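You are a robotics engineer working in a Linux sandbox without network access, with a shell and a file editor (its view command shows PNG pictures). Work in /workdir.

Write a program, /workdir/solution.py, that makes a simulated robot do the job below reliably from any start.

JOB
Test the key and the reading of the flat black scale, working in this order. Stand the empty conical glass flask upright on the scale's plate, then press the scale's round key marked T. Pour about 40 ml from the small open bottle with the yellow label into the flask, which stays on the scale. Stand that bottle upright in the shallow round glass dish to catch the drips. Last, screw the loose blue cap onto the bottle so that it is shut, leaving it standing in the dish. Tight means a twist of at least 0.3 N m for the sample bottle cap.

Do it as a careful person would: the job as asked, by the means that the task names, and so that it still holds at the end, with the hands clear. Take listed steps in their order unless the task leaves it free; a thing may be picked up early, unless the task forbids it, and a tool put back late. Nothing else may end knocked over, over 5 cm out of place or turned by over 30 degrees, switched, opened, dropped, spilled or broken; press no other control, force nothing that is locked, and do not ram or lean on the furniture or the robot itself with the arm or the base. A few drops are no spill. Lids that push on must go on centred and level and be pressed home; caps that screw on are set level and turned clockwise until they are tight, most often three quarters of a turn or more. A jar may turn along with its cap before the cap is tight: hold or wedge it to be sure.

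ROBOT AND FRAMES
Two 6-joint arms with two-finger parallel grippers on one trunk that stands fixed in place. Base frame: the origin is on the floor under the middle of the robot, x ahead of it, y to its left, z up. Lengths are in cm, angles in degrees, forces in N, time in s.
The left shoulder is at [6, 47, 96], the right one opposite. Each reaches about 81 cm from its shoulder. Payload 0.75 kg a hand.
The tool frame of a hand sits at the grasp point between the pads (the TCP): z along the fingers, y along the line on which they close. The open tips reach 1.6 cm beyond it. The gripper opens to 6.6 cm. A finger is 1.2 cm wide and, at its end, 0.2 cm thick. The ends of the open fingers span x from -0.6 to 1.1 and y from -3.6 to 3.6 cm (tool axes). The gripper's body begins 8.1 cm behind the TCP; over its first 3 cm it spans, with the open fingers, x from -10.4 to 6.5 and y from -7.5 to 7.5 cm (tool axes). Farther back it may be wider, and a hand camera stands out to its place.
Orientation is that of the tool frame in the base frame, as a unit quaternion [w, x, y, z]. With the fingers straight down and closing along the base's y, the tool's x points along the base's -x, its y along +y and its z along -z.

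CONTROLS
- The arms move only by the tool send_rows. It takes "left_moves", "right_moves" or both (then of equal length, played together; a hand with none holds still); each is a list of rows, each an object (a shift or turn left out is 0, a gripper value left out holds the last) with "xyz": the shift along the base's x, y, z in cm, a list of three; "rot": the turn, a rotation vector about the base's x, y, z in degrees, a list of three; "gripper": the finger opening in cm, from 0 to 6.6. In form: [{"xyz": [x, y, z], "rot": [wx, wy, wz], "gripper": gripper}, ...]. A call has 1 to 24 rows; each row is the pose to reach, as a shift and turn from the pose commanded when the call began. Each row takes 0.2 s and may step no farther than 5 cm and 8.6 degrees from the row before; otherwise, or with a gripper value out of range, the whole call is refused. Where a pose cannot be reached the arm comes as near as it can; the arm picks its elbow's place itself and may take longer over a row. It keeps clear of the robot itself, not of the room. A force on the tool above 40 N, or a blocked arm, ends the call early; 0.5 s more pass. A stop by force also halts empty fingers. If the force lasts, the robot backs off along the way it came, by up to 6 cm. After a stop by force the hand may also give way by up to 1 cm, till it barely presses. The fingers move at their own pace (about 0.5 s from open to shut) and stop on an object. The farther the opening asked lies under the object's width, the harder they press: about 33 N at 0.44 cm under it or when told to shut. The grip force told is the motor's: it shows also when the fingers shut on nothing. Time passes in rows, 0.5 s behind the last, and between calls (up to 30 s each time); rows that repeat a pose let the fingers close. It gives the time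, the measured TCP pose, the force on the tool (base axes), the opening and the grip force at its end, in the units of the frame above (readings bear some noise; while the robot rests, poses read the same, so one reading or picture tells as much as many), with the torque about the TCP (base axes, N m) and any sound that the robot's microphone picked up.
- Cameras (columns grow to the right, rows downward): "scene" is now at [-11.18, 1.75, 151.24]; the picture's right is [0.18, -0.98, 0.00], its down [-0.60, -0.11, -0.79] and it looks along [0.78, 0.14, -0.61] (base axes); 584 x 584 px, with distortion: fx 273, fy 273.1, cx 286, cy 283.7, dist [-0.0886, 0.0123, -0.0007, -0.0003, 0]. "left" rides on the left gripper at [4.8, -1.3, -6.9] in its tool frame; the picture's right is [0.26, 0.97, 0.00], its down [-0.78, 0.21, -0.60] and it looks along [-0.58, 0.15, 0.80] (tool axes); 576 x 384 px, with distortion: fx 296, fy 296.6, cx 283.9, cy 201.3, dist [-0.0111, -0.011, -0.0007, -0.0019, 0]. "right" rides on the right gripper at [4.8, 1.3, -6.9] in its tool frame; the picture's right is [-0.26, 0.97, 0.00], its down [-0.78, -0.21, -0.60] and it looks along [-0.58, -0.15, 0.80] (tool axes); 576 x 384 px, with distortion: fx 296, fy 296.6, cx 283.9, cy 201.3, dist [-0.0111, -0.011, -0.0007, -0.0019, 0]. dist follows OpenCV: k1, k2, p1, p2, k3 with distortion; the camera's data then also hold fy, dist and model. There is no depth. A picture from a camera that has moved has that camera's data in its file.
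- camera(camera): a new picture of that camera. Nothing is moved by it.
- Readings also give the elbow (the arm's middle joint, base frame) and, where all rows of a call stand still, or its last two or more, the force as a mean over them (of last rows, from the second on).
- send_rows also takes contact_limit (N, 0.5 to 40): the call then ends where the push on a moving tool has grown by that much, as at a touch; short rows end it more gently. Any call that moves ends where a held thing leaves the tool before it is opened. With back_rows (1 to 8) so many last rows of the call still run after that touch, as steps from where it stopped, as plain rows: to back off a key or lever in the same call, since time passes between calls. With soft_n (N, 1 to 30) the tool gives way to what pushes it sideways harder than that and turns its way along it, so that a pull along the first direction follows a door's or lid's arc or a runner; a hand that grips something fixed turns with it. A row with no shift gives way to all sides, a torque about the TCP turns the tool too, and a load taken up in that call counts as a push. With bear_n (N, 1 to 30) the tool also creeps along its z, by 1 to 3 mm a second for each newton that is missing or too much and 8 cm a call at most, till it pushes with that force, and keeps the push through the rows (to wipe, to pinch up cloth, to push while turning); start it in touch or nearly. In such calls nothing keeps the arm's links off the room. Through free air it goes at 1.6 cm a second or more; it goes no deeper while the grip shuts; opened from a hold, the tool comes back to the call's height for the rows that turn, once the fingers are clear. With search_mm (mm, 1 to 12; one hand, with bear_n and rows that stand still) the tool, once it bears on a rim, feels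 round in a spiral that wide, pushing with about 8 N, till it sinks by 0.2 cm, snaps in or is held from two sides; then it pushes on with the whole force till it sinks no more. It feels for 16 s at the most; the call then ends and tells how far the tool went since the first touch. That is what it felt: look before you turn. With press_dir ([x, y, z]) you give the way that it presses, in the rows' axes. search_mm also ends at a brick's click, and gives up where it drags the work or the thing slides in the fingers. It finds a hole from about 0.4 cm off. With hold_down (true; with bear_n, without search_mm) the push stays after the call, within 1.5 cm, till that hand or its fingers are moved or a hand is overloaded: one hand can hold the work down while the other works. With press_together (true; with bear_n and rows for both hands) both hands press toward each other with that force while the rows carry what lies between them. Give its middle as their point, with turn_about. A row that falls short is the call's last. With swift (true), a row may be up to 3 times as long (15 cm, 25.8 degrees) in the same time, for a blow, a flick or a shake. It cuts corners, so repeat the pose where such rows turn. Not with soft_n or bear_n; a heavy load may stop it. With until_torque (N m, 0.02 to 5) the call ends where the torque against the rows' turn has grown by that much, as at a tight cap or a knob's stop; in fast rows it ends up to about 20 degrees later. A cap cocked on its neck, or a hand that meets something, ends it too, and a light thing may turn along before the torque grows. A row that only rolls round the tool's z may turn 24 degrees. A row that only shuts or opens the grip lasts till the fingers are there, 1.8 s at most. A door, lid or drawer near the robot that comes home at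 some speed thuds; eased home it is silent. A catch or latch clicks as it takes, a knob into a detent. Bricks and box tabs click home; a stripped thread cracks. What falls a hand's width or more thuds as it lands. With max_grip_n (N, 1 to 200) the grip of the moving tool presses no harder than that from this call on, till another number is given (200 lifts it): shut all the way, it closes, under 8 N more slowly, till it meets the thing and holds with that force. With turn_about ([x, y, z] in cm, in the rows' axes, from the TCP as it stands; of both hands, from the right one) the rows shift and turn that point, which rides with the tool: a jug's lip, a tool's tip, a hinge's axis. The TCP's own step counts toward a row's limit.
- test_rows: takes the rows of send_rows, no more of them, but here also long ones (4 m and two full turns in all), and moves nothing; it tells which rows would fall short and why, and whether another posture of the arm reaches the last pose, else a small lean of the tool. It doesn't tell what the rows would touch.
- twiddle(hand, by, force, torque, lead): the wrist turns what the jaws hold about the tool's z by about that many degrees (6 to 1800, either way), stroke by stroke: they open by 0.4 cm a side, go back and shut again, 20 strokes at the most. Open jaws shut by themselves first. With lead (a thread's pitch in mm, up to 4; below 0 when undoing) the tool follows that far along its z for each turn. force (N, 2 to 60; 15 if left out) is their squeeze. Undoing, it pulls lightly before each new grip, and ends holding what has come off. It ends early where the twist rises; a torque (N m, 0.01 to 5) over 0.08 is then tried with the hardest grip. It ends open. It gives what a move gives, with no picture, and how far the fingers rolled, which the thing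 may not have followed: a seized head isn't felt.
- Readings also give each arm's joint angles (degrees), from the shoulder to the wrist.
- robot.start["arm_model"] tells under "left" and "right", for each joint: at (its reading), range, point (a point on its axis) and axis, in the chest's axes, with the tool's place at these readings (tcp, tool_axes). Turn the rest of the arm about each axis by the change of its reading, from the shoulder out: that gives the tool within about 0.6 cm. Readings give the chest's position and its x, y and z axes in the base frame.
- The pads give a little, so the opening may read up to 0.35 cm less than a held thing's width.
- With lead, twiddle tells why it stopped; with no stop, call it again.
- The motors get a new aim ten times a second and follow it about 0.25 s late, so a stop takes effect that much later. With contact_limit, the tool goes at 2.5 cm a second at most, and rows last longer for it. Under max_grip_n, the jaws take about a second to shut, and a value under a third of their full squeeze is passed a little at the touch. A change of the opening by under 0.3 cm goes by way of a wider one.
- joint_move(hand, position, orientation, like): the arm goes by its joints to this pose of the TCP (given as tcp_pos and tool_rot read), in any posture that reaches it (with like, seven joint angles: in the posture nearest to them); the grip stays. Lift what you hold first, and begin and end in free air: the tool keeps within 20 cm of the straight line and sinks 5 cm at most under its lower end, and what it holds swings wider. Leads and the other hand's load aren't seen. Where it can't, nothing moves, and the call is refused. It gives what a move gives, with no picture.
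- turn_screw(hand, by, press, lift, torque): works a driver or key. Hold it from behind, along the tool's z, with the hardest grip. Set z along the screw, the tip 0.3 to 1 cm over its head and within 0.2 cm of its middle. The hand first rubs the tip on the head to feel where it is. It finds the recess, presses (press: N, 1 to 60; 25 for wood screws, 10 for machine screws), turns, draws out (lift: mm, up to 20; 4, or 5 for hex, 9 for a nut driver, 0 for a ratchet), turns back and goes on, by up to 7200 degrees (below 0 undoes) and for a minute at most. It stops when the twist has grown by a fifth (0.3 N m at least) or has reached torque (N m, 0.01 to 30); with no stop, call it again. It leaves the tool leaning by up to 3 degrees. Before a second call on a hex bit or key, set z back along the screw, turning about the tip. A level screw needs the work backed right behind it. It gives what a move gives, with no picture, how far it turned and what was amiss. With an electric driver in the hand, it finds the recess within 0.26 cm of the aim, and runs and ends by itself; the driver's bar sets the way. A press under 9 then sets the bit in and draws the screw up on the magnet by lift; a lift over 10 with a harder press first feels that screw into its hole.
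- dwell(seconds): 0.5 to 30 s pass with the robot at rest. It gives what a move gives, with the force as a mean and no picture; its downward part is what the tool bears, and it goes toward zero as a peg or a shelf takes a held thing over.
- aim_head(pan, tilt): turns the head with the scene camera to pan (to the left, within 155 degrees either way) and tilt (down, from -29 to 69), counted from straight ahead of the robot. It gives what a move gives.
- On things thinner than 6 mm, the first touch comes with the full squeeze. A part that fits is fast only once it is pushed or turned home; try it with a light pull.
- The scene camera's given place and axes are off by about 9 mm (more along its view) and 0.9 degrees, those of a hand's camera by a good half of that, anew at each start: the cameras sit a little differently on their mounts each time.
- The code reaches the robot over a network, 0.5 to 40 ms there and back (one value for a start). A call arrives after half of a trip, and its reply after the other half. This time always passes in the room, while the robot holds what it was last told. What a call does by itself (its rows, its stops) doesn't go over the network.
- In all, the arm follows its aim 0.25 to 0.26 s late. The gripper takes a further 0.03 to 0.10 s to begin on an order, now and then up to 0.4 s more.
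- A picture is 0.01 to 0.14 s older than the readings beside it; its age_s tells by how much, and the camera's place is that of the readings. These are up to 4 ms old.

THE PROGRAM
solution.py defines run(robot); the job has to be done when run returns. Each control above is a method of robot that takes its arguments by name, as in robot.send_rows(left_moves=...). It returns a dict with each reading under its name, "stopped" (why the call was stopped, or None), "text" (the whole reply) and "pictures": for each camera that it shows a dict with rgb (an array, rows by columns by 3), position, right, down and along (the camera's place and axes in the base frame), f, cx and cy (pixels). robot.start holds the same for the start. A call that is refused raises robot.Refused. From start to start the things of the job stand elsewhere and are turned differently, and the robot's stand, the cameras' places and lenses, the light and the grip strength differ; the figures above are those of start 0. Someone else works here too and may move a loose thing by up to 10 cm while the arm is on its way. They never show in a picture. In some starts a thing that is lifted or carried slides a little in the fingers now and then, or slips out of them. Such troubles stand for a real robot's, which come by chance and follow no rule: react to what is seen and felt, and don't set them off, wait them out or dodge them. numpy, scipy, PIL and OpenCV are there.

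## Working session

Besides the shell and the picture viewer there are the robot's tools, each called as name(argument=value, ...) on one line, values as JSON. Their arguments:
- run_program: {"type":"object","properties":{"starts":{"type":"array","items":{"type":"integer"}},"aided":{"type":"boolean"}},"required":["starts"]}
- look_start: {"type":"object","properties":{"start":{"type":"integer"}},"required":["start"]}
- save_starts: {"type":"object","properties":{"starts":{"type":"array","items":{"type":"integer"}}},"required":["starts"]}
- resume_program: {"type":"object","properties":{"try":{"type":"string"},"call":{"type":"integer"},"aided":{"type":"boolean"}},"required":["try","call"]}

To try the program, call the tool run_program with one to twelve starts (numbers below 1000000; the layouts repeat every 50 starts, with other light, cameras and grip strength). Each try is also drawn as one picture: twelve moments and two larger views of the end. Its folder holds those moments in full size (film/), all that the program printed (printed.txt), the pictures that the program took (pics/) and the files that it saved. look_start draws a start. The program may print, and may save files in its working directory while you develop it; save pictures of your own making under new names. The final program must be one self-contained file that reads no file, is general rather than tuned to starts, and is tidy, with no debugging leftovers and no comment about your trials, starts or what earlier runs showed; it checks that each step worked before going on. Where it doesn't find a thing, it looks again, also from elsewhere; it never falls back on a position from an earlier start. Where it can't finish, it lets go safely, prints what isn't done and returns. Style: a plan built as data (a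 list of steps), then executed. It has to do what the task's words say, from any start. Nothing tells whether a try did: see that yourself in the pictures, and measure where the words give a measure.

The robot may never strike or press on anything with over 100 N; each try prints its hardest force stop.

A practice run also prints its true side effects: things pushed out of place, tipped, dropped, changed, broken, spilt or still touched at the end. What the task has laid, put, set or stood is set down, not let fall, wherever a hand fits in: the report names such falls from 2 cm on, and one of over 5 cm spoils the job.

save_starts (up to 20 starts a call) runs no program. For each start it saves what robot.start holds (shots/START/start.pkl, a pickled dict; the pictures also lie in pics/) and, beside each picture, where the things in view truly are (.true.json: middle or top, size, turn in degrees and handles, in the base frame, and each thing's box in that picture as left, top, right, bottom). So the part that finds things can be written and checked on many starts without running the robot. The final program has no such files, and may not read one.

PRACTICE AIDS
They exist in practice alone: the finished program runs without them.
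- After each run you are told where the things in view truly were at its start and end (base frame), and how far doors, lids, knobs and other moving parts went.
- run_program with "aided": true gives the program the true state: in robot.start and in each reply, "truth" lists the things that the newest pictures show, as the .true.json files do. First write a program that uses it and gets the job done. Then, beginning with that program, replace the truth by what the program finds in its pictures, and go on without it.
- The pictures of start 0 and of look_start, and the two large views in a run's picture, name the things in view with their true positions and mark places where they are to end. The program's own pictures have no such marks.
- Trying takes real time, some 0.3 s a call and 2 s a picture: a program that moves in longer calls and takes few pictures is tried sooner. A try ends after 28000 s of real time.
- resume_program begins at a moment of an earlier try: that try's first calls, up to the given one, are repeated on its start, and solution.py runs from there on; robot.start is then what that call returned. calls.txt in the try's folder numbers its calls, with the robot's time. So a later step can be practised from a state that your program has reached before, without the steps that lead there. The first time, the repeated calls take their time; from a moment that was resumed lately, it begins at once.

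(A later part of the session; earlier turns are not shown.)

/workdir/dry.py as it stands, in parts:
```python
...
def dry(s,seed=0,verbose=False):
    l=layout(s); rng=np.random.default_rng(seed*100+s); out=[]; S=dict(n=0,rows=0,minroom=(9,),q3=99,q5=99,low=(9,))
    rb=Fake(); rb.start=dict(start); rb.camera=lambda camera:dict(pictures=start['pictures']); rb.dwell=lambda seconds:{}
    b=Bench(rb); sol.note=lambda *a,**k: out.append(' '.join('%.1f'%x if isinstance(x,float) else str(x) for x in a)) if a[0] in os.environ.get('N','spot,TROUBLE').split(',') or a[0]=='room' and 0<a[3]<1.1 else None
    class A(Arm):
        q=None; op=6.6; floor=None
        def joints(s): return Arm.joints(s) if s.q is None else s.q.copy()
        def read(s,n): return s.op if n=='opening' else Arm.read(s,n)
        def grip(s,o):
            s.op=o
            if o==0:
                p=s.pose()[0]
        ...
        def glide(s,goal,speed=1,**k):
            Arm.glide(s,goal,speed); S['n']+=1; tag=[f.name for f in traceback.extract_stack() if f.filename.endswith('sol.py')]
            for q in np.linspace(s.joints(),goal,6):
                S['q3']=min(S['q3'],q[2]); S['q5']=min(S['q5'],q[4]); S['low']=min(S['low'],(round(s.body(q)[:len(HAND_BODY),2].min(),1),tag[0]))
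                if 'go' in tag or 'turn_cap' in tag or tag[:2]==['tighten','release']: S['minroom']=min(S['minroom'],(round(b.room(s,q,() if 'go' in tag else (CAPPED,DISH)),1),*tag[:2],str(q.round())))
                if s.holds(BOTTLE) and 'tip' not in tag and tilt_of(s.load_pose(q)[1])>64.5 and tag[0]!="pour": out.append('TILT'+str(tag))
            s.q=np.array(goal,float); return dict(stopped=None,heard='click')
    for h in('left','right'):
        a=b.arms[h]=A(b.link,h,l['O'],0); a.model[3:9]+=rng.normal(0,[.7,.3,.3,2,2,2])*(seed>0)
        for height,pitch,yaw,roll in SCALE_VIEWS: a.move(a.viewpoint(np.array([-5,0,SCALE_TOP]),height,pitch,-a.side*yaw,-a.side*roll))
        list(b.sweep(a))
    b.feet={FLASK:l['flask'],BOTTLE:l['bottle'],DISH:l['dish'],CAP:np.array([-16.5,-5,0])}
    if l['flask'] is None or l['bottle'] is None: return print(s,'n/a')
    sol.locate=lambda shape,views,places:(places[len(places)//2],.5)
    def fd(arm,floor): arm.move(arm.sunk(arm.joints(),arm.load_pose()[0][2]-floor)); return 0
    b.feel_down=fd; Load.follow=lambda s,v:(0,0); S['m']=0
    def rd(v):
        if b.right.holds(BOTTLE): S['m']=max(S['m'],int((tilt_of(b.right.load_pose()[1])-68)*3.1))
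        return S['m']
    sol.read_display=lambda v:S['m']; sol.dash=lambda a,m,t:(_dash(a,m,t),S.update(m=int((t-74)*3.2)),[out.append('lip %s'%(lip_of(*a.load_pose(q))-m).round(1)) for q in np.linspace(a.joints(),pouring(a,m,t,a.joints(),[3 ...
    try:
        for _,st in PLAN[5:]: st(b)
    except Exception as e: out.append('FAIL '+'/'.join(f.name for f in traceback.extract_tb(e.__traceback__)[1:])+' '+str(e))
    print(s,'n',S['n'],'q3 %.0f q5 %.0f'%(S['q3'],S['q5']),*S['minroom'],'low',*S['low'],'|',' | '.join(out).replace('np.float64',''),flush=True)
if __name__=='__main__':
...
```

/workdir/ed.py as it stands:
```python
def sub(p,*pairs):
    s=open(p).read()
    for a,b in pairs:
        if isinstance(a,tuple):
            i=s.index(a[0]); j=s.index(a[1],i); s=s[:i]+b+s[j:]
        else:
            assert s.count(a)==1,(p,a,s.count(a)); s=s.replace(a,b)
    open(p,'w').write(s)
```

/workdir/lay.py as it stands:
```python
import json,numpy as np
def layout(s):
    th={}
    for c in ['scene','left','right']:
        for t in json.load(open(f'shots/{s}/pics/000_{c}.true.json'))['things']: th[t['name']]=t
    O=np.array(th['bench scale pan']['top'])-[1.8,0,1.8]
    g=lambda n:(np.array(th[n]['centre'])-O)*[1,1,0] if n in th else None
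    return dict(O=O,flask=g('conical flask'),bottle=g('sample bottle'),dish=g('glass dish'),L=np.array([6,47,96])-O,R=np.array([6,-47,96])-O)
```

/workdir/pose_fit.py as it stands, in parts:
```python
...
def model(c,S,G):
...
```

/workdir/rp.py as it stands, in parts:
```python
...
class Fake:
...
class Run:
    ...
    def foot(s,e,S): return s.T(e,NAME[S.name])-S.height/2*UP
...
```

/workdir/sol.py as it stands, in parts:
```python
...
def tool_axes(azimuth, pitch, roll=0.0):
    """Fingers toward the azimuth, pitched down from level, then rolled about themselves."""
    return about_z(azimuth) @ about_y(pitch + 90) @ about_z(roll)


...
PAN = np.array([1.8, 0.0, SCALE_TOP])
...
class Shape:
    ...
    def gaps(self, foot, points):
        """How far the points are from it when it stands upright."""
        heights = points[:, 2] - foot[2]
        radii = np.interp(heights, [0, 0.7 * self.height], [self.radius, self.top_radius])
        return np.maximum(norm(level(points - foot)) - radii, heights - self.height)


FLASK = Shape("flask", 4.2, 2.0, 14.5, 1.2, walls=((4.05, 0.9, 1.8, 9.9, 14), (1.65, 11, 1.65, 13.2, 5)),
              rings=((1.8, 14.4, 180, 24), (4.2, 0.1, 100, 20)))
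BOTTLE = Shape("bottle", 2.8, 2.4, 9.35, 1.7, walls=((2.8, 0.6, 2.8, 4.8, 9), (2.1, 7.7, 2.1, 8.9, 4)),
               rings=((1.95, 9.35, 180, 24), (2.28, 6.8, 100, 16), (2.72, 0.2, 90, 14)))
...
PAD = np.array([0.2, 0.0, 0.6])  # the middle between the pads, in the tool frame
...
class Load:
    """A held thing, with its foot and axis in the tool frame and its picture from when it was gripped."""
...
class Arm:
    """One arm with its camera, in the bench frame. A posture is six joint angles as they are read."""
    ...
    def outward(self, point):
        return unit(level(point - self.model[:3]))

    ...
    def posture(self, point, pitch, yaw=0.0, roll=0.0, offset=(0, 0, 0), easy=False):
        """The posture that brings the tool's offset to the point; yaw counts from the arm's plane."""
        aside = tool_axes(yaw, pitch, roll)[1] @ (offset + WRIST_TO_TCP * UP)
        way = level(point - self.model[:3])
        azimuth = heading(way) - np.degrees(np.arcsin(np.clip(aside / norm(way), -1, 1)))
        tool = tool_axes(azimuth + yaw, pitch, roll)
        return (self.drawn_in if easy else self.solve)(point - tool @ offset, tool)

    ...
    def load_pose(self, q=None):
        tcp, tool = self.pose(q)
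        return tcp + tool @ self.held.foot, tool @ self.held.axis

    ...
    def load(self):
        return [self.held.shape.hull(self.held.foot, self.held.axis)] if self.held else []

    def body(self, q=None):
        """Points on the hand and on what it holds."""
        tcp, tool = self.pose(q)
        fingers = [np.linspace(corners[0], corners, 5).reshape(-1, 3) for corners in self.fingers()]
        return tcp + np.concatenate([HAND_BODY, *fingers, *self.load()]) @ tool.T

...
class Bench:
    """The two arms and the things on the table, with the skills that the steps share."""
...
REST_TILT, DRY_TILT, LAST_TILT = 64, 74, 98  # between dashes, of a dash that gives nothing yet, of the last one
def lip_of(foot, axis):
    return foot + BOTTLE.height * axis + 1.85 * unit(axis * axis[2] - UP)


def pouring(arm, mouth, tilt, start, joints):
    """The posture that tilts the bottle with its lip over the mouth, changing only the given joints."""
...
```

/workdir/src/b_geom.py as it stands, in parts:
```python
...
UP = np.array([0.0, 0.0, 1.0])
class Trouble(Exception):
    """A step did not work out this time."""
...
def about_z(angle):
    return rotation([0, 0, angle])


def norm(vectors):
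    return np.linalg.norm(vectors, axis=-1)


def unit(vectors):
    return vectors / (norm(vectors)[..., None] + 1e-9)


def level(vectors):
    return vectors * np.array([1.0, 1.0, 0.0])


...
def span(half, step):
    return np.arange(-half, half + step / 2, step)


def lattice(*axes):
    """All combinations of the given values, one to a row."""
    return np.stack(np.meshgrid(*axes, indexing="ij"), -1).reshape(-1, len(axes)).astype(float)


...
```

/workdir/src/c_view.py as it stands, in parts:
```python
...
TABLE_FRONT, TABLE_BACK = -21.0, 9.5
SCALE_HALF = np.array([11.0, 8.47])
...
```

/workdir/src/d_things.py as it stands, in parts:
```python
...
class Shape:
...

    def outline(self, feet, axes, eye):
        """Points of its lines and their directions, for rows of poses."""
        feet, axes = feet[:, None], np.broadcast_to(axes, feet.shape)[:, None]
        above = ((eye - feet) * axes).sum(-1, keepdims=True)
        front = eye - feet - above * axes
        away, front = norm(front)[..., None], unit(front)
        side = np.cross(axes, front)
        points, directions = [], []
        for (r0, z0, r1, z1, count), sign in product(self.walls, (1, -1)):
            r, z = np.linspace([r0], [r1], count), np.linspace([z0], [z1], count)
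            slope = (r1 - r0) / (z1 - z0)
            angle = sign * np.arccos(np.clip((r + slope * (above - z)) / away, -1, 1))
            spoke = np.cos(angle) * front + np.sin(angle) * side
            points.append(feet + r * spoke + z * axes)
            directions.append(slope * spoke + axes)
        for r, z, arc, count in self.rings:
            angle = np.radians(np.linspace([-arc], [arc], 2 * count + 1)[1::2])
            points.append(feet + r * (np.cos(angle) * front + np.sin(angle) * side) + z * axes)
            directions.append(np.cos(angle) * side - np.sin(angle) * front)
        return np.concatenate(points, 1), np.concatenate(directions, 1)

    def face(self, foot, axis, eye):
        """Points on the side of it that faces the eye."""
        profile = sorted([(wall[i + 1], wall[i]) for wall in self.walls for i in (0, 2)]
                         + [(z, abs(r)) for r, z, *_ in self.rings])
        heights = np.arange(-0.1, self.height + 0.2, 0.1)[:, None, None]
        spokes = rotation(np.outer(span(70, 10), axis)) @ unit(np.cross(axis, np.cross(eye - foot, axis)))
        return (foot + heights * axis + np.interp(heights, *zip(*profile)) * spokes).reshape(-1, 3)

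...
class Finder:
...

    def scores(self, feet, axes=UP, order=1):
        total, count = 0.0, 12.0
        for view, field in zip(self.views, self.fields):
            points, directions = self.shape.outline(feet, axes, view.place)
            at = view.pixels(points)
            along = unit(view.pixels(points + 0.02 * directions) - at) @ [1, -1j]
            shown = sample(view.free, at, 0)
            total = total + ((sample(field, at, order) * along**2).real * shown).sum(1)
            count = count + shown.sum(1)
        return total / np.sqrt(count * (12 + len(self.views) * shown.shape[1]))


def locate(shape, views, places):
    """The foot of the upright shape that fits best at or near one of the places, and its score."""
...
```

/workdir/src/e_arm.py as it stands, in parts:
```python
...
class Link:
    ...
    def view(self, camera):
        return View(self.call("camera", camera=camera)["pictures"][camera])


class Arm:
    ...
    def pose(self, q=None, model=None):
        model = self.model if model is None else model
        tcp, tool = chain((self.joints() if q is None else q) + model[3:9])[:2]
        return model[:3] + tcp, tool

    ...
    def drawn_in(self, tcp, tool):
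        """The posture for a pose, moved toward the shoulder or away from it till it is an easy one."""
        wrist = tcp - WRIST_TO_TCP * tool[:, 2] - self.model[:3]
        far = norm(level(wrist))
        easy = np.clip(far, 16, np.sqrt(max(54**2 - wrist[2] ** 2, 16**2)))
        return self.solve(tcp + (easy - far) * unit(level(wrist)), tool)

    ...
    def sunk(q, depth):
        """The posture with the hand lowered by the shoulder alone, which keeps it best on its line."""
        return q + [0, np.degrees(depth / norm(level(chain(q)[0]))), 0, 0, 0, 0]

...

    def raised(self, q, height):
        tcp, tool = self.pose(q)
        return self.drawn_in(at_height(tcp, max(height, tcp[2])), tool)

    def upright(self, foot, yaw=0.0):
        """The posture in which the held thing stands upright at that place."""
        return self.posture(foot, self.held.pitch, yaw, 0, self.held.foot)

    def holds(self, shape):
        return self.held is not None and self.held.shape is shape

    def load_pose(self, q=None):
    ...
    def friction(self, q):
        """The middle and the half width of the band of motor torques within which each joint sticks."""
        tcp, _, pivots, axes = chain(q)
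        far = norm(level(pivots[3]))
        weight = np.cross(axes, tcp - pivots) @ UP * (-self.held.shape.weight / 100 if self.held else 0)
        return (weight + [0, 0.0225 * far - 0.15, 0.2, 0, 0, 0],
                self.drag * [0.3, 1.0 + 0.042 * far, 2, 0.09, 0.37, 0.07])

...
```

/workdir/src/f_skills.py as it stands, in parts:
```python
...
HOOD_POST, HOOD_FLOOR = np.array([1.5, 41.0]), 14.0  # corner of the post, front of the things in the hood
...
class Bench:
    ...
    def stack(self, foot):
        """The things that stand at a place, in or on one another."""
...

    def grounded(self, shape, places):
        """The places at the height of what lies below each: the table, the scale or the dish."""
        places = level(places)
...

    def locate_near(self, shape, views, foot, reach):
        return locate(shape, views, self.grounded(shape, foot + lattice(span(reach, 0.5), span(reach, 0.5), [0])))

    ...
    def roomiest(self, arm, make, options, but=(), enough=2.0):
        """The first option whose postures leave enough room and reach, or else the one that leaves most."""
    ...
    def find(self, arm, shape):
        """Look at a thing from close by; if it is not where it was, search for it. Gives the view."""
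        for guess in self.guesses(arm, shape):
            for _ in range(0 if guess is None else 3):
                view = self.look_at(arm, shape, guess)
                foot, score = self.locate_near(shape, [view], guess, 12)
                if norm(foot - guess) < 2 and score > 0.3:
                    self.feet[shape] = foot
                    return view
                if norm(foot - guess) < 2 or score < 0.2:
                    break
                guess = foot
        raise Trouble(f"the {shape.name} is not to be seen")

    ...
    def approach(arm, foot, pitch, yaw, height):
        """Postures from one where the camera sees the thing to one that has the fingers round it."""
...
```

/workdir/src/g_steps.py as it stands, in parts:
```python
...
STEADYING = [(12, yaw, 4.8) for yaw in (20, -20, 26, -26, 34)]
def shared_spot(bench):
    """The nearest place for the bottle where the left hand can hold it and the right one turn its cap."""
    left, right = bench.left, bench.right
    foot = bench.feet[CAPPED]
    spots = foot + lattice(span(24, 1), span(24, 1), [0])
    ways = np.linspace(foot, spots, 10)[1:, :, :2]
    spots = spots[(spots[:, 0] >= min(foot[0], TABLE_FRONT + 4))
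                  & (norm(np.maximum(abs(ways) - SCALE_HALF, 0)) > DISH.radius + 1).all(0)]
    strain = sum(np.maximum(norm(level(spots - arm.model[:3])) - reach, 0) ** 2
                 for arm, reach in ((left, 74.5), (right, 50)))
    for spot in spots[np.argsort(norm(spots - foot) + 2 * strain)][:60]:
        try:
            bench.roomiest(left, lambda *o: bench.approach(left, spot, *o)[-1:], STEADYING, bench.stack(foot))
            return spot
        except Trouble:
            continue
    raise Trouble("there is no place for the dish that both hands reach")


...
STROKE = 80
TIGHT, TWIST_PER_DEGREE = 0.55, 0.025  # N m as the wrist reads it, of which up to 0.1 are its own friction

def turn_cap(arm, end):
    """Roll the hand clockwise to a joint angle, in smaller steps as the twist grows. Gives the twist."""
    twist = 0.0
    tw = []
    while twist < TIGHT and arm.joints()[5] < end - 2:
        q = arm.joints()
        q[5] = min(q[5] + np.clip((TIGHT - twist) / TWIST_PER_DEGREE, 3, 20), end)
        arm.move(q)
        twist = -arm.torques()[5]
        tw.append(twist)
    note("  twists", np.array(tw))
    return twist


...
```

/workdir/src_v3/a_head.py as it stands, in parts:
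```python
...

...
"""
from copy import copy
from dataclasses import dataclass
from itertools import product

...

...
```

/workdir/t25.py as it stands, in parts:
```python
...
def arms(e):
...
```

```bash
cd /workdir; python3 - <<'E'
from ed import sub
sub('src/d_things.py',
(("    def outline(","    def face("),'''    def outline(self, feet, eye):
        """Points of its lines and their directions when it stands upright at each of the places."""
        feet = feet[:, None]
        front = level(eye - feet)
        above, away, front = (eye - feet)[..., 2:], norm(front)[..., None], unit(front)
        side = np.cross(UP, front)
        points, directions = [], []
        for (r0, z0, r1, z1, count), sign in product(self.walls, (1, -1)):
            r, z = np.linspace([r0], [r1], count), np.linspace([z0], [z1], count)
            slope = (r1 - r0) / (z1 - z0)
            angle = sign * np.arccos(np.clip((r + slope * (above - z)) / away, -1, 1))
            spoke = np.cos(angle) * front + np.sin(angle) * side
            points.append(feet + r * spoke + z * UP)
            directions.append(slope * spoke + UP)
        for r, z, arc, count in self.rings:
            angle = np.radians(np.linspace([-arc], [arc], 2 * count + 1)[1::2])
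            points.append(feet + r * (np.cos(angle) * front + np.sin(angle) * side) + z * UP)
            directions.append(np.cos(angle) * side - np.sin(angle) * front)
        return np.concatenate(points, 1), np.concatenate(directions, 1)

'''),
("def scores(self, feet, axes=UP, order=1):","def scores(self, feet, order=1):"),
("self.shape.outline(feet, axes, view.place)","self.shape.outline(feet, view.place)"))
sub('src/f_skills.py',
("        return locate(shape, views, self.grounded(shape, foot + lattice(span(reach, 0.5), span(reach, 0.5), [0])))",
"""        places = foot + lattice(span(reach, 0.5), span(reach, 0.5), [0])
        on_table = (places[:, 0] > min(TABLE_FRONT, foot[0] - 1)) & (places[:, 0] < max(HOOD_FLOOR, foot[0] + 1))
        return locate(shape, views, self.grounded(shape, places[on_table]))"""),
("norm(foot - guess) < 2 and score > 0.3:","norm(foot - guess) < 2 and score > 0.33:"))
sub('src/g_steps.py',
("TIGHT, TWIST_PER_DEGREE = 0.55, 0.025  # N m as the wrist reads it, of which up to 0.1 are its own friction",
"# Twists in N m as the wrist reads them; up to 0.1 of that is its own friction.\nTIGHT, FIRM, TWIST_PER_DEGREE = 0.46, 0.55, 0.025"),
("    while twist < TIGHT and arm","    while twist < FIRM and arm"),
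("np.clip((TIGHT - twist)","np.clip((FIRM - twist)"))
E
./build.sh devtail.py; sed -i 's/int((t-74)\*3.2)/int((t-73.6)*3.2)/' dry.py; grep -n "PLAN\[5:\]" dry.py; sed -i 's/for _,st in PLAN\[5:\]: st(b)/for _,st,*ar in PLAN[5:]: st(b,*ar)/' dry.py; time N=TROUBLE,lip python3 dry.py 0:40 1 | sort -n | cut -c1-330
```

```text
48:        for _,st in PLAN[5:]: st(b)
0 n 110 q3 42 q5 17 1.1 lay_cap pick [ 47.  39.  49.   8.  66. -31.] low 1.9 pour | lip [ 0.2 -0.1  1.8] | lip [ 0.1 -0.   1.5] | lip [ 0.2 -0.1  1.2] | room right [70.   30.    1.45] 0.3 | FAIL bring_near/shared_spot there is no place for the dish that both hands reach
1 n 102 q3 57 q5 16 1.3 lay_cap pick [ 43.  19.  80.  -1.  78. -32.] low 1.9 pour | lip [ 0.2 -0.1  1.8] | lip [ 0.2 -0.1  1.5] | lip [ 0.2 -0.1  1.2] | room right [90.   30.    1.45] 0.5 | FAIL bring_near/shared_spot there is no place for the dish that both hands reach
2 n 128 q3 43 q5 17 1.2 lay_cap find [27. -1. 99. -4. 54.  3.] low 1.9 pour | lip [ 0.2 -0.1  1.8] | lip [ 0.2 -0.1  1.5] | lip [ 0.2 -0.1  1.2] | room right [70.   30.    1.45] 0.3 | FAIL tighten/take/roomiest the left hand has no room or no reach there
3 n 114 q3 37 q5 17 1.5 lay_cap find [-25. -10. 106.  -2.  83.   3.] low 2.3 pour | lip [ 0.3 -0.2  1.7] | lip [ 0.2 -0.1  1.5] | lip [ 0.2 -0.1  1.2] | room right [90.    0.    1.45] 0.5 | FAIL bring_near/shared_spot there is no place for the dish that both hands reach
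4 n 125 q3 45 q5 17 1.4 lay_cap find [27. 10. 82.  1. 83.  1.] low 1.9 pour | lip [ 0.2 -0.1  1.8] | lip [ 0.1 -0.1  1.5] | lip [ 0.2 -0.1  1.2] | room right [90.    0.    1.45] 0.5 | FAIL tighten/take/roomiest the left hand has no room or no reach there
5 n 204 q3 34 q5 17 0.3 tighten park [-72.  30.  65.  72.  24. -78.] low 0.8 tighten | lip [ 0.2 -0.1  1.8] | lip [ 0.1 -0.   1.5] | lip [ 0.2 -0.1  1.2] | room right [ 70.   -30.     1.45] 0.3 | room left [12.  20.   4.8] 0.9
6 n 201 q3 34 q5 18 0.3 tighten park [-73.  29.  66.  74.  22. -74.] low 0.8 tighten | lip [ 0.3 -0.2  1.7] | lip [ 0.2 -0.1  1.5] | lip [ 0.2 -0.1  1.2] | room right [ 70.   -30.     1.45] 0.3
7 n 188 q3 40 q5 17 1.1 tighten turn_cap [ 39.  20.  73.   1.  84. 106.] low 0.8 tighten | lip [ 0.2 -0.1  1.8] | lip [ 0.2 -0.   1.5] | lip [ 0.2 -0.1  1.2] | room right [80.   30.    1.45] 0.4
8 n 120 q3 59 q5 16 1.4 lay_cap find [ 15. -14. 111.  -5.  79.  -2.] low 1.9 pour | lip [ 0.2 -0.2  1.8] | lip [ 0.2 -0.1  1.5] | lip [ 0.2 -0.1  1.2] | room right [90.    0.    1.45] 0.5 | FAIL tighten/take/roomiest the left hand has no room or no reach there
9 n 131 q3 45 q5 17 1.4 lay_cap find [ -4.  -6. 102.  -1.  80.   2.] low 1.9 pour | lip [ 0.2 -0.1  1.8] | lip [ 0.1 -0.1  1.5] | lip [ 0.2 -0.1  1.2] | room right [90.    0.    1.45] 0.5 | room left [12.  20.   4.8] 1.1 | FAIL tighten/take/roomiest the left hand has no room or no reach there
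10 n 135 q3 36 q5 17 1.4 lay_cap find [35. -4. 99.  3. 81.  0.] low 1.9 pour | lip [ 0.2 -0.1  1.8] | lip [ 0.2 -0.   1.5] | lip [ 0.2 -0.1  1.2] | room right [90.    0.    1.45] 0.5 | FAIL tighten/take/roomiest the left hand has no room or no reach there
11 n 136 q3 40 q5 17 1.2 lay_cap pick [ 53.  39.  48.   7.  79. -29.] low 1.9 pour | lip [ 0.2 -0.1  1.8] | lip [ 0.1 -0.   1.5] | lip [ 0.2 -0.1  1.2] | room right [80.   30.    1.45] 0.4 | FAIL tighten/take/roomiest the left hand has no room or no reach there
12 n 140 q3 45 q5 10 1.2 lay_cap pick [ 41.  39.  51.   6.  69. -30.] low 1.9 pour | lip [ 0.2 -0.1  1.8] | lip [ 0.1 -0.1  1.5] | lip [ 0.2 -0.1  1.2] | room right [70.   30.    1.45] 0.3 | FAIL tighten/take/roomiest the left hand has no room or no reach there
13 n 182 q3 45 q5 18 1.1 tighten turn_cap [ 37.  17.  78.  -2.  89. 112.] low 0.8 tighten | lip [ 0.2 -0.1  1.8] | lip [ 0.1 -0.1  1.5] | lip [ 0.2 -0.1  1.2] | room right [90.    0.    1.45] 0.5
14 n 127 q3 45 q5 17 1.4 lay_cap find [27.  2. 93.  1. 82. -0.] low 1.9 pour | lip [ 0.2 -0.1  1.8] | lip [ 0.1 -0.1  1.5] | lip [ 0.2 -0.1  1.2] | room right [90.    0.    1.45] 0.5 | FAIL tighten/take/roomiest the left hand has no room or no reach there
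15 n 119 q3 45 q5 17 1.2 lay_cap pick [ 41.  39.  51.  12.  69. -31.] low 1.9 pour | lip [ 0.2 -0.1  1.8] | lip [ 0.1 -0.1  1.5] | lip [ 0.2 -0.1  1.2] | room right [70.   30.    1.45] 0.3 | FAIL bring_near/shared_spot there is no place for the dish that both hands reach
16 n 130 q3 47 q5 17 1.3 lay_cap pick [ 44.  36.  54.  -0.  84. -29.] low 1.9 pour | lip [ 0.2 -0.1  1.8] | lip [ 0.1 -0.1  1.5] | lip [ 0.2 -0.1  1.2] | room right [90.   30.    1.45] 0.5 | FAIL tighten/take/roomiest the left hand has no room or no reach there
17 n 121 q3 30 q5 17 1.4 lay_cap find [-15. -21. 117.  -1.  71.  -2.] low 1.9 pour | lip [ 0.2 -0.1  1.8] | lip [ 0.1 -0.   1.5] | lip [ 0.2 -0.1  1.2] | room right [80.    0.    1.45] 0.3 | FAIL bring_near/shared_spot there is no place for the dish that both hands reach
18 n 170 q3 36 q5 17 1.1 tighten turn_cap [ 39.  10.  87.   0.  85. 114.] low 0.8 tighten | lip [ 0.2 -0.1  1.8] | lip [ 0.1 -0.   1.5] | lip [ 0.2 -0.1  1.2] | room right [90.    0.    1.45] 0.5
19 n 133 q3 47 q5 17 1.3 lay_cap pick [ 43.  36.  53.   3.  87. -30.] low 1.9 pour | lip [ 0.2 -0.1  1.8] | lip [ 0.1 -0.1  1.5] | lip [ 0.2 -0.1  1.2] | room right [90.   30.    1.45] 0.5 | FAIL tighten/take/roomiest the left hand has no room or no reach there
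20 n 128 q3 43 q5 17 1.2 lay_cap pick [ 48.  39.  50.  10.  71. -34.] low 1.9 pour | lip [ 0.2 -0.1  1.8] | lip [ 0.2 -0.1  1.5] | lip [ 0.2 -0.1  1.2] | room right [70.   30.    1.45] 0.3 | FAIL tighten/take/roomiest the left hand has no room or no reach there
21 n 105 q3 56 q5 16 1.4 lay_cap find [-11. -15. 110.   1.  80.  -2.] low 2.3 pour | lip [ 0.3 -0.2  1.7] | lip [ 0.2 -0.1  1.4] | lip [ 0.2 -0.1  1.2] | room right [90.    0.    1.45] 0.5 | FAIL bring_near/shared_spot there is no place for the dish that both hands reach
22 n 108 q3 43 q5 17 1.2 lay_cap pick [ 48.  40.  50.  10.  70. -32.] low 1.9 pour | lip [ 0.2 -0.1  1.8] | lip [ 0.1 -0.1  1.5] | lip [ 0.2 -0.1  1.2] | room right [70.   30.    1.45] 0.3 | FAIL bring_near/shared_spot there is no place for the dish that both hands reach
23 n 139 q3 36 q5 17 1.4 lay_cap find [ 17. -13. 110.   1.  78.   3.] low 1.9 pour | lip [ 0.2 -0.1  1.8] | lip [ 0.1 -0.   1.5] | lip [ 0.2 -0.1  1.2] | room right [90.    0.    1.45] 0.5 | FAIL tighten/take/roomiest the left hand has no room or no reach there
24 n 196 q3 36 q5 17 1.4 lay_cap find [ 15. -15. 110.  -2.  82.  -0.] low 0.8 tighten | lip [ 0.2 -0.1  1.8] | lip [ 0.1 -0.   1.5] | lip [ 0.2 -0.1  1.2] | room right [90.    0.    1.45] 0.5
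25 n 126 q3 56 q5 18 0.5 bring_near slide [ 14. -37. 140. -15.  53.  35.] low 1.9 pour | lip [ 0.2 -0.1  1.8] | lip [ 0.2 -0.1  1.5] | lip [ 0.2 -0.1  1.2] | room right [90.    0.    1.45] 0.5 | FAIL tighten/take/roomiest the left hand has no room or no reach there
26 n 191 q3 36 q5 17 1.1 lay_cap pick [ 65.  25.  72. -12.  61.  43.] low 0.8 tighten | lip [ 0.2 -0.1  1.8] | lip [ 0.2 -0.   1.5] | lip [ 0.2 -0.1  1.2] | room right [ 70.   -60.     1.45] 0.3
27 n 185 q3 43 q5 17 1.1 tighten turn_cap [ 37.  32.  55.   1.  93. 105.] low 0.8 tighten | lip [ 0.2 -0.1  1.8] | lip [ 0.1 -0.1  1.5] | lip [ 0.2 -0.1  1.2] | room right [70.   30.    1.45] 0.3
28 n 140 q3 36 q5 17 1.3 lay_cap find [ 11. -15. 112.  -1.  76.  -3.] low 1.9 pour | lip [ 0.2 -0.1  1.8] | lip [ 0.1 -0.   1.5] | lip [ 0.2 -0.1  1.2] | room right [90.    0.    1.45] 0.5 | FAIL tighten/take/roomiest the left hand has no room or no reach there
29 n 207 q3 40 q5 17 1.2 lay_cap pick [ 53.  40.  48.   4.  79. -34.] low 0.8 tighten | lip [ 0.2 -0.1  1.8] | lip [ 0.1 -0.   1.5] | lip [ 0.2 -0.1  1.2] | room right [80.   30.    1.45] 0.4 | room left [12.  20.   4.8] 0.4
30 n 127 q3 54 q5 16 1.4 lay_cap find [33. -3. 98.  0. 82.  0.] low 1.9 pour | lip [ 0.2 -0.1  1.8] | lip [ 0.2 -0.1  1.5] | lip [ 0.2 -0.1  1.2] | room right [90.    0.    1.45] 0.5 | FAIL tighten/take/roomiest the left hand has no room or no reach there
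31 n 133 q3 43 q5 17 1.2 lay_cap pick [ 48.  39.  50.  10.  70. -29.] low 1.9 pour | lip [ 0.2 -0.1  1.8] | lip [ 0.1 -0.1  1.5] | lip [ 0.2 -0.1  1.2] | room right [70.   30.    1.45] 0.3 | FAIL tighten/take/roomiest the left hand has no room or no reach there
32 n 132 q3 43 q5 18 1.3 lay_cap pick [ 47.  40.  50.   9.  74. -31.] low 1.9 pour | lip [ 0.2 -0.1  1.8] | lip [ 0.1 -0.1  1.5] | lip [ 0.2 -0.1  1.2] | room right [70.   30.    1.45] 0.3 | FAIL tighten/take/roomiest the left hand has no room or no reach there
33 n 160 q3 36 q5 17 1.1 lay_cap pick [ 68.  43.  44. -20.  80.  63.] low 0.8 tighten | room right [30. 40.  3.] 0.5 | lip [ 0.2 -0.1  1.8] | lip [ 0.1 -0.   1.5] | lip [ 0.2 -0.1  1.2] | room right [ 70.   -60.     1.45] 0.3
34 n 190 q3 45 q5 17 1.5 lay_cap find [22.  6. 88. -1. 86.  2.] low 0.8 tighten | lip [ 0.2 -0.1  1.8] | lip [ 0.2 -0.1  1.5] | lip [ 0.2 -0.1  1.2] | room right [90.    0.    1.45] 0.5
35 n 129 q3 55 q5 16 1.2 lay_cap pick [ 44.  19.  80.  -4.  75. -31.] low 2.3 pour | lip [ 0.2 -0.2  1.8] | lip [ 0.2 -0.1  1.5] | lip [ 0.2 -0.1  1.2] | room right [90.   30.    1.45] 0.5 | FAIL tighten/take/roomiest the left hand has no room or no reach there
36 n 160 q3 42 q5 17 1.1 tighten turn_cap [ 40.  32.  53.  -1.  94. 105.] low 0.8 tighten | room right [30. 40.  3.] 0.5 | lip [ 0.2 -0.1  1.8] | lip [ 0.1 -0.1  1.5] | lip [ 0.2 -0.1  1.2] | room right [70.   30.    1.45] 0.3
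37 n 116 q3 36 q5 4 1.6 stand_bottle set_down [ 37.  15. 110. -99.  17. 110.] low 1.9 pour | lip [ 0.4 -0.6  1.7] | lip [ 0.3 -0.3  1.5] | lip [ 0.2 -0.1  1.2] | room right [ 50.   -30.     1.45] 0.3 | FAIL lay_cap/posture/solve a place is out of the right arm's reach
38 n 111 q3 45 q5 17 1.3 lay_cap find [-25.   1.  94.   1.  78.  -0.] low 1.9 pour | lip [ 0.2 -0.1  1.8] | lip [ 0.1 -0.1  1.5] | lip [ 0.2 -0.1  1.2] | room right [90.    0.    1.45] 0.5 | FAIL bring_near/shared_spot there is no place for the dish that both hands reach
39 n 183 q3 40 q5 17 1.1 tighten turn_cap [ 38.  27.  63.  -0.  88. 106.] low 0.8 tighten | lip [ 0.2 -0.1  1.8] | lip [ 0.2 -0.   1.5] | lip [ 0.2 -0.1  1.2] | room right [80.   30.    1.45] 0.4
real	0m28.694s
user	0m56.175s
sys	0m0.305s
```

```bash
cd /workdir; python3 - <<'E'
from ed import sub
sub('dry.py',("    sol.locate=lambda shape,views,places:(places[len(places)//2],.5)\n","    b.locate_near=lambda shape,views,foot,reach:(b.grounded(shape,foot[None])[0],.5)\n"),
("    print(s,'n',S['n'],","    if out or S['q5']<14 or S['q3']<33 or S['minroom'][0]<.8: print(s,'n',S['n'],"),("0<a[3]<1.1","0<a[3]<0.8"))
E
N=TROUBLE python3 dry.py 0:40 1 | sort -n | cut -c1-230;  N=TROUBLE python3 dry.py 0:40 2 | sort -n | cut -c1-230
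```

```text
12 n 181 q3 54 q5 10 1.1 tighten turn_cap [ 38.  25.  66.  -4.  89. 109.] low 0.8 tighten | 
37 n 194 q3 36 q5 10 1.1 tighten turn_cap [ 36.  33.  52.  -4.  92. 105.] low 0.8 tighten | 
15 n 180 q3 54 q5 10 1.1 tighten turn_cap [ 38.  25.  66.  -3.  91. 107.] low 0.8 tighten | 
19 n 178 q3 55 q5 11 1.1 tighten turn_cap [ 40.  10.  87.  -0.  85. 115.] low 0.8 tighten | 
```

```bash
cd /workdir; cat > t44.py <<'E'
"""pour postures over layouts, grips and arm models"""
from rp import *
from lay import layout
import sol
from sol import *
start=pickle.load(open('shots/0/start.pkl','rb'))
def one(s,seed):
    rng=np.random.default_rng(seed*100+s)
    l=layout(s); rb=Fake(); rb.start=dict(start); rb.start['right_opening']=5.45; b=Bench(rb); a=b.arms['right']=Arm(b.link,'right',l['O'],0)
    a.model[3:9]+=rng.normal(0,[.7,.3,.3,2,2,2])
    pitch=rng.choice([30,30,32,35]); h=rng.choice([3,3,3.3,3.6]); t=tool_axes(0,pitch); ax=t[2]; a.held=Load(BOTTLE,PAD-h*ax,ax,None)
    spot=PAN-np.clip(norm(level(PAN-a.model[:3]))-68,0,3.6)*a.outward(PAN); mouth=spot+14.5*UP
    aside=pouring(a,mouth,DRY_TILT,a.posture(mouth,14,-22,-80,easy=True),list(range(6)))+[-3.5,0,0,0,0,23]
    q=aside+rng.normal(0,[.1,.2,.2,.5,.3,.5])
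    mid=pouring(a,mouth,DRY_TILT+4,q,[0,3,4,5]); rest=pouring(a,mouth,REST_TILT,mid,[3,4,5]); peak=pouring(a,mouth,86.5,rest,[3,4,5])
    def off(q):
        f,ax=a.load_pose(q); u=unit(level(ax)); d=lip_of(f,ax)-mouth; return [d@u,np.cross(u,d)[2],d[2],FLASK.gaps(spot,a.body(q,False)).min()]
    return [s,pitch,h,aside[2],aside[4],rest[4],peak[4],rest[3],peak[3]-rest[3],*off(rest),*off(peak),min(off(x)[3] for x in np.linspace(q,rest,8))]
if __name__=='__main__':
    from multiprocessing import Pool
    with Pool(4) as p: R=np.array(p.starmap(one,[(s,k) for s in range(40) for k in range(5)]))
    print('s pitch h q3 q5a q5r q5p q4 dq4 | rest along side up gap | peak along side up gap | way gap')
    for pc in(0,5,50,95,100): print(pc,np.percentile(R,pc,0).round(1))
    print(R[np.argsort(R[:,4:7].min(1))[:6]].round(1)); print(R[np.argsort(-norm(R[:,9:11]))[:6]].round(1))
E
python3 t44.py
```

```text
s pitch h q3 q5a q5r q5p q4 dq4 | rest along side up gap | peak along side up gap | way gap
0 [   0.    30.     3.    26.6   17.    15.3   15.1 -127.3  -26.4   -0.9   -0.2    1.4    0.6   -0.3   -0.3    1.1    1.2    0.6]
5 [   2.    30.     3.    63.4   17.    16.8   15.6 -110.3  -23.    -0.7   -0.1    1.5    0.7   -0.3   -0.2    1.2    1.3    0.7]
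50 [ 19.5  32.    3.3  72.1  17.   19.4  17.8 -75.  -16.4  -0.4   0.1   1.7   0.8  -0.2  -0.    1.2   1.7   0.8]
95 [ 37.   35.    3.6 100.   19.   24.9  22.6 -54.3 -11.3  -0.2   0.2   1.8   1.   -0.2   0.1   1.2   2.    1. ]
100 [ 39.   35.    3.6 100.8  26.6  29.4  24.5 -40.7  -3.8  -0.2   0.5   1.9   1.4  -0.1   0.3   1.3   2.2   1.4]
[[   2.    35.     3.    62.3   17.    19.2   15.1  -44.6  -11.4   -0.3   -0.     1.7    0.9   -0.3   -0.     1.2    1.8    0.9]
 [  21.    30.     3.   100.7   17.    15.3   18.1 -123.2  -15.4   -0.6   -0.1    1.7    0.8   -0.2   -0.2    1.2    1.8    0.8]
 [   6.    30.     3.6   62.6   17.    18.8   15.3  -44.8   -9.7   -0.2   -0.     1.8    1.    -0.2    0.     1.2    1.8    1. ]
 [  33.    35.     3.6   65.8   20.8   20.4   15.3  -57.   -16.2   -0.8    0.1    1.4    0.7   -0.3   -0.2    1.1    1.3    0.7]
 [  31.    30.     3.6   65.    17.    18.6   15.3  -52.1  -10.6   -0.2   -0.     1.8    1.    -0.2    0.     1.2    1.8    1. ]
 [  13.    35.     3.    74.1   17.    18.6   15.3  -54.9  -13.    -0.2   -0.     1.8    1.    -0.2    0.     1.2    2.     1. ]]
[[ 37.   35.    3.6  26.8  24.1  26.4  19.9 -44.5  -3.8  -0.9   0.5   1.5   0.6  -0.2   0.1   1.2   1.2   0.6]
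 [ 37.   35.    3.   28.1  20.8  23.5  17.6 -51.3  -8.2  -0.9   0.4   1.6   0.7  -0.2   0.1   1.2   1.3   0.7]
 [ 37.   35.    3.6  26.6  21.1  23.9  17.6 -40.7  -3.8  -0.8   0.5   1.5   0.7  -0.1   0.2   1.2   1.2   0.7]
 [ 37.   32.    3.3  31.5  26.6  29.4  23.9 -53.5  -8.3  -0.8   0.3   1.6   0.7  -0.2  -0.    1.2   1.4   0.7]
 [ 33.   35.    3.6  65.8  20.8  20.4  15.3 -57.  -16.2  -0.8   0.1   1.4   0.7  -0.3  -0.2   1.1   1.3   0.7]
 [  5.   32.    3.6  64.7  17.   19.7  16.1 -69.8 -17.1  -0.8   0.    1.5   0.7  -0.3  -0.2   1.2   1.3   0.7]]
```

```bash
cd /workdir; python3 - <<'E'
from ed import sub
sub('dry.py',("S['q5']=min(S['q5'],q[4]);","S['q5']=min(S['q5'],q[4]); S['w']=(tag[:3],q.round()) if q[4]==S['q5'] else S.get('w');"),("'|',' | '.join","S['w'],'|',' | '.join"))
from lay import *
import collections
print(sorted(collections.Counter(tuple((-layout(s)['R'][:2]).round().astype(int).tolist()) for s in range(40)).items()))
for s in (37,0,20,11): print(s,{k:v[:2].round(1).tolist() for k,v in layout(s).items()})
E
N=TROUBLE python3 dry.py 12,37 1 | sort -n | cut -c1-230;  N=TROUBLE python3 dry.py 15,19 2 | sort -n | cut -c1-230
```

```text
[((38, 42), 3), ((38, 47), 1), ((38, 52), 6), ((38, 57), 3), ((43, 37), 2), ((43, 47), 6), ((43, 52), 4), ((43, 57), 2), ((48, 42), 2), ((48, 52), 8), ((53, 47), 2), ((58, 52), 1)]
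37 {'O': [64.0, 5.0], 'flask': [-1.7, 19.2], 'bottle': [3.9, -22.8], 'dish': [-11.9, -24.6], 'L': [-58.0, 42.0], 'R': [-58.0, -52.0]}
0 {'O': [54.0, 5.0], 'flask': [-8.0, 20.6], 'bottle': [-4.3, -27.8], 'dish': [-15.4, -20.2], 'L': [-48.0, 42.0], 'R': [-48.0, -52.0]}
20 {'O': [54.0, 5.0], 'flask': [3.2, 27.4], 'bottle': [5.8, -26.3], 'dish': [-10.6, -19.5], 'L': [-48.0, 42.0], 'R': [-48.0, -52.0]}
11 {'O': [49.0, 5.0], 'flask': [5.4, 23.8], 'bottle': [1.8, -14.6], 'dish': [-16.9, -23.7], 'L': [-43.0, 42.0], 'R': [-43.0, -52.0]}
12 n 181 q3 54 q5 10 1.1 tighten turn_cap [ 38.  25.  66.  -4.  89. 109.] low 0.8 tighten (['stand_flask', 'find', 'look_at'], array([-43.,  21.,  83.,  -0.,  10.,  -4.])) | 
37 n 194 q3 36 q5 10 1.1 tighten turn_cap [ 36.  33.  52.  -4.  92. 105.] low 0.8 tighten (['stand_flask', 'find', 'look_at'], array([-37.,  22.,  82.,  -0.,  10.,   2.])) | 
15 n 180 q3 54 q5 10 1.1 tighten turn_cap [ 38.  25.  66.  -3.  91. 107.] low 0.8 tighten (['stand_flask', 'find', 'look_at'], array([-44.,  21.,  83.,  -1.,  10.,   4.])) | 
19 n 178 q3 55 q5 11 1.1 tighten turn_cap [ 40.  10.  87.  -0.  85. 115.] low 0.8 tighten (['stand_flask', 'find', 'look_at'], array([-45.,  21.,  82.,  -6.,  11.,   1.])) | 
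```

```bash
cd /workdir; python3 - <<'E'
from ed import sub
sub('src/e_arm.py',(("    def raised(","    def upright("),'''    def raised(self, q, height):
        """The posture with the hand lifted to a height; by the shoulder alone if the wrist would straighten."""
        tcp, tool = self.pose(q)
        rise = max(height - tcp[2], 0)
        with suppress(Trouble):
            lifted = self.drawn_in(tcp + rise * UP, tool)
            if lifted[4] > 13:
                return lifted
        return self.sunk(q, -rise)

'''))
sub('src/a_head.py',("from copy import copy\n","from contextlib import suppress\nfrom copy import copy\n"))
sub('src/g_steps.py',(("        try:\n            bench.roomiest(left","    raise Trouble(\"there is no place"),'''        with suppress(Trouble):
            bench.roomiest(left, lambda *o: bench.approach(left, spot, *o)[-1:], STEADYING, bench.stack(foot))
            return spot
'''))
sub('dry.py',("    l=layout(s); rng=np.random.default_rng(seed*100+s);","""    l=layout(s); rng=np.random.default_rng(seed*100+s); l['cap']=np.array([-16.5,-5,0]); what=''
    if os.environ.get('MIX'):
        l['O']=layout(int(rng.integers(40)))['O']; what=str(l['O'][:2])
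    if os.environ.get('MOVE'):
        RAD=dict(flask=4.2,bottle=2.8,dish=3.8,cap=2.6)
        while True:
            k=rng.choice(list(RAD)); p=l[k]+about_z(rng.uniform(0,360))[0]*rng.uniform(4,10)
            if -21+RAD[k]<p[0]<9.5-RAD[k] and norm(np.maximum(abs(p[:2])-SCALE_HALF,0))>RAD[k]+1 and all(norm(p-l[j])>RAD[j]+RAD[k]+1.5 for j in RAD if j!=k): break
        l[k]=p; what+=' %s %s'%(k,p[:2].round(1))
    what+=' b%s d%s'%(l['bottle'][:2].round(1),l['dish'][:2].round(1));"""),
("if out or S['q5']<14 or S['q3']<33 or S['minroom'][0]<.8: print(s,'n',S['n'],","if out or S['q5']<12 or S['q3']<30 or S['minroom'][0]<.5: print(s,what,"),("*S['minroom'],'low',*S['low'],S['w'],","*S['minroom'][:3],"))
E
./build.sh devtail.py; for k in 1 2 3; do MIX=1 N=TROUBLE python3 dry.py 0:40 $k | sort -n | cut -c1-230; done; echo; for k in 1 2 3; do MOVE=1 N=TROUBLE python3 dry.py 0:40 $k | sort -n | cut -c1-230; done
```

```text
6 [44. -5.] b[ -0.3 -20.9] d[-12.7 -31.3] q3 56 q5 16 -1.1 bring_near slide | 
20 [59.  0.] b[  5.8 -26.3] d[-10.6 -19.5] q3 57 q5 10 1.1 tighten turn_cap | 
35 [54. -5.] b[  6.  -24.6] d[ -7.1 -25.9] q3 56 q5 10 1.1 tighten turn_cap | 
37 [54. -5.] b[  3.9 -22.8] d[-11.9 -24.6] q3 56 q5 10 1.1 tighten turn_cap | 
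38 [44. -5.] b[ -3.  -19.8] d[-18.1 -26.9] q3 54 q5 16 -2.0 bring_near slide | 
6 [44. -5.] b[ -0.3 -20.9] d[-12.7 -31.3] q3 56 q5 16 -1.1 bring_near slide | 
22 [54. -5.] b[  5.8 -25.8] d[-10.4 -30.5] q3 56 q5 9 1.1 tighten turn_cap | 
24 [44. 10.] b[  3.7 -14.6] d[ -9.8 -32.4] q3 54 q5 17 0.3 tighten park | 
31 [44.  0.] b[  2.2 -24.5] d[-16.8 -29.3] q3 59 q5 16 -1.0 bring_near slide | 
5 [59.  0.] b[  6.5 -23. ] d[ -8.3 -17.9] q3 54 q5 11 1.1 tighten turn_cap | 
13 [59.  0.] b[  1.2 -16.9] d[ -4.5 -26.2] q3 52 q5 9 1.1 tighten turn_cap | 
27 [59.  0.] b[ -7.1 -14.7] d[  1.  -26.3] q3 52 q5 10 1.1 tighten turn_cap | 
32 [54. -5.] b[  2.1 -29.2] d[-14.9 -19.4] q3 55 q5 10 1.1 tighten turn_cap | 
38 [44. -5.] b[ -3.  -19.8] d[-18.1 -26.9] q3 54 q5 16 -2.0 bring_near slide | 

13  bottle [  4.  -20.9] b[  4.  -20.9] d[ -4.5 -26.2] q3 57 q5 17 1.1 tighten turn_cap | room right [ 32. -40.   3.] 0.8
19  flask [-9.3 31.6] b[  4.8 -15.1] d[ -8.5 -29.8] q3 56 q5 10 1.1 tighten turn_cap | 
25  flask [ 3.3 41.8] b[  2.3 -19.4] d[-11.4 -18.2] q3 65 q5 34 7.3 stand_flask pick | FAIL stand_flask/pick/take/roomiest the left hand has no room or no reach there
37  bottle [  2.9 -29.3] b[  2.9 -29.3] d[-11.9 -24.6] q3 36 q5 10 1.1 tighten turn_cap | 
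15  bottle [ -9.3 -30.8] b[ -9.3 -30.8] d[-11.3 -22.7] q3 57 q5 10 1.1 tighten turn_cap | 
25  dish [-10.4 -26.1] b[  2.3 -19.4] d[-10.4 -26.1] q3 56 q5 16 1.1 tighten turn_cap | room right [ 32. -40.   3.] 0.8
30  dish [  1.5 -21.5] b[  4.2 -13.2] d[  1.5 -21.5] q3 52 q5 16 0.3 tighten release | room left [12.  34.   4.8] 0.3 | room left [12.  34.   4.8] 0.3 | room left [12.  34.   4.8] 0.3
35  dish [ -3.1 -27.8] b[  6.  -24.6] d[ -3.1 -27.8] q3 58 q5 16 1.1 tighten turn_cap | room right [32. 40.  3.] 0.8
37  bottle [  6.1 -14.1] b[  6.1 -14.1] d[-11.9 -24.6] q3 36 q5 19 1.1 tighten turn_cap | room right [ 30. -24.   3.] 0.5
10  dish [-16.7 -14.4] b[  6.5 -23.5] d[-16.7 -14.4] q3 65 q5 17 1.6 stand_bottle set_down | FAIL lay_cap/posture/solve a place is out of the right arm's reach
12  dish [ -4.9 -28.5] b[  3.7 -29.6] d[ -4.9 -28.5] q3 56 q5 12 1.1 tighten turn_cap | 
19  flask [-6.7 23.9] b[  4.8 -15.1] d[ -8.5 -29.8] q3 55 q5 9 1.1 tighten turn_cap | 
38  dish [-11.5 -24.9] b[ -3.  -19.8] d[-11.5 -24.9] q3 57 q5 17 1.1 tighten turn_cap | room right [32. 40.  3.] 0.8
```

```bash
cd /workdir; sed -i "s/\*S\['minroom'\]\[:3\],/*S['minroom'],S['w'] if S['q5']<12 else '',/" dry.py; MIX=1 N=TROUBLE,room,detour python3 dry.py 38 1 | cut -c1-900;  MIX=1 N=TROUBLE python3 dry.py 20,35 1 | cut -c1-300; MIX=1 N=TROUBLE python3 dry.py 13 3 | cut -c1-300; MOVE=1 N=TROUBLE python3 dry.py 19 3 | cut -c1-300; MOVE=1 N=TROUBLE,room python3 dry.py 10 3 | cut -c1-600
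```

```text
38 [44. -5.] b[ -3.  -19.8] d[-18.1 -26.9] q3 54 q5 16 -2.0 bring_near slide [ 53. -37. 140. -19.  48.  29.]  | room left [42.  0. 12.] 2.0 | room left [0] 1.5 | room left [55  0  0] 2.0 | room right [30. 40.  3.] 2.3 | room right [-24] 2.1 | room right [90.    0.    1.45] 1.6 | room left [12.  26.   4.8] 2.2 | room right [ 40.  -24.    3.6] 1.7 | room left [12.  20.   4.8] 1.7 | room right [ 90.   -67.8    9.45] 1.2 | room right [ 40.  -24.    3.6] 1.7
35 [54. -5.] b[  6.  -24.6] d[ -7.1 -25.9] q3 56 q5 10 1.1 tighten turn_cap [ 39.  18.  75.  -1.  85. 114.] (['stand_flask', 'find', 'look_at'], array([-46.,  21.,  83.,  -5.,  10.,   1.])) | 
20 [59.  0.] b[  5.8 -26.3] d[-10.6 -19.5] q3 57 q5 10 1.1 tighten turn_cap [ 37.  30.  58.   1.  90. 104.] (['stand_flask', 'find', 'look_at'], array([-44.,  21.,  83.,  -4.,  10.,   1.])) | 
13 [59.  0.] b[  1.2 -16.9] d[ -4.5 -26.2] q3 52 q5 9 1.1 tighten turn_cap [ 39.  30.  56.   0.  91. 106.] (['stand_flask', 'find', 'look_at'], array([-44.,  21.,  83.,   5.,   9.,  -2.])) | 
19  flask [-6.7 23.9] b[  4.8 -15.1] d[ -8.5 -29.8] q3 55 q5 9 1.1 tighten turn_cap [ 40.  10.  87.   1.  82. 115.] (['stand_flask', 'find', 'look_at'], array([-48.,  21.,  82.,  -1.,   9.,   2.])) | 
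10  dish [-16.7 -14.4] b[  6.5 -23.5] d[-16.7 -14.4] q3 65 q5 17 1.6 stand_bottle set_down [  71.   -4.  135. -111.   25.  126.]  | room left [42.  0. 12.] 2.3 | room left [0] 1.5 | room right [13.5 75.   0.   0. ] 2.0 | room right [ 50.   -90.     1.45] 1.6 | FAIL lay_cap/posture/solve a place is out of the right arm's reach
```

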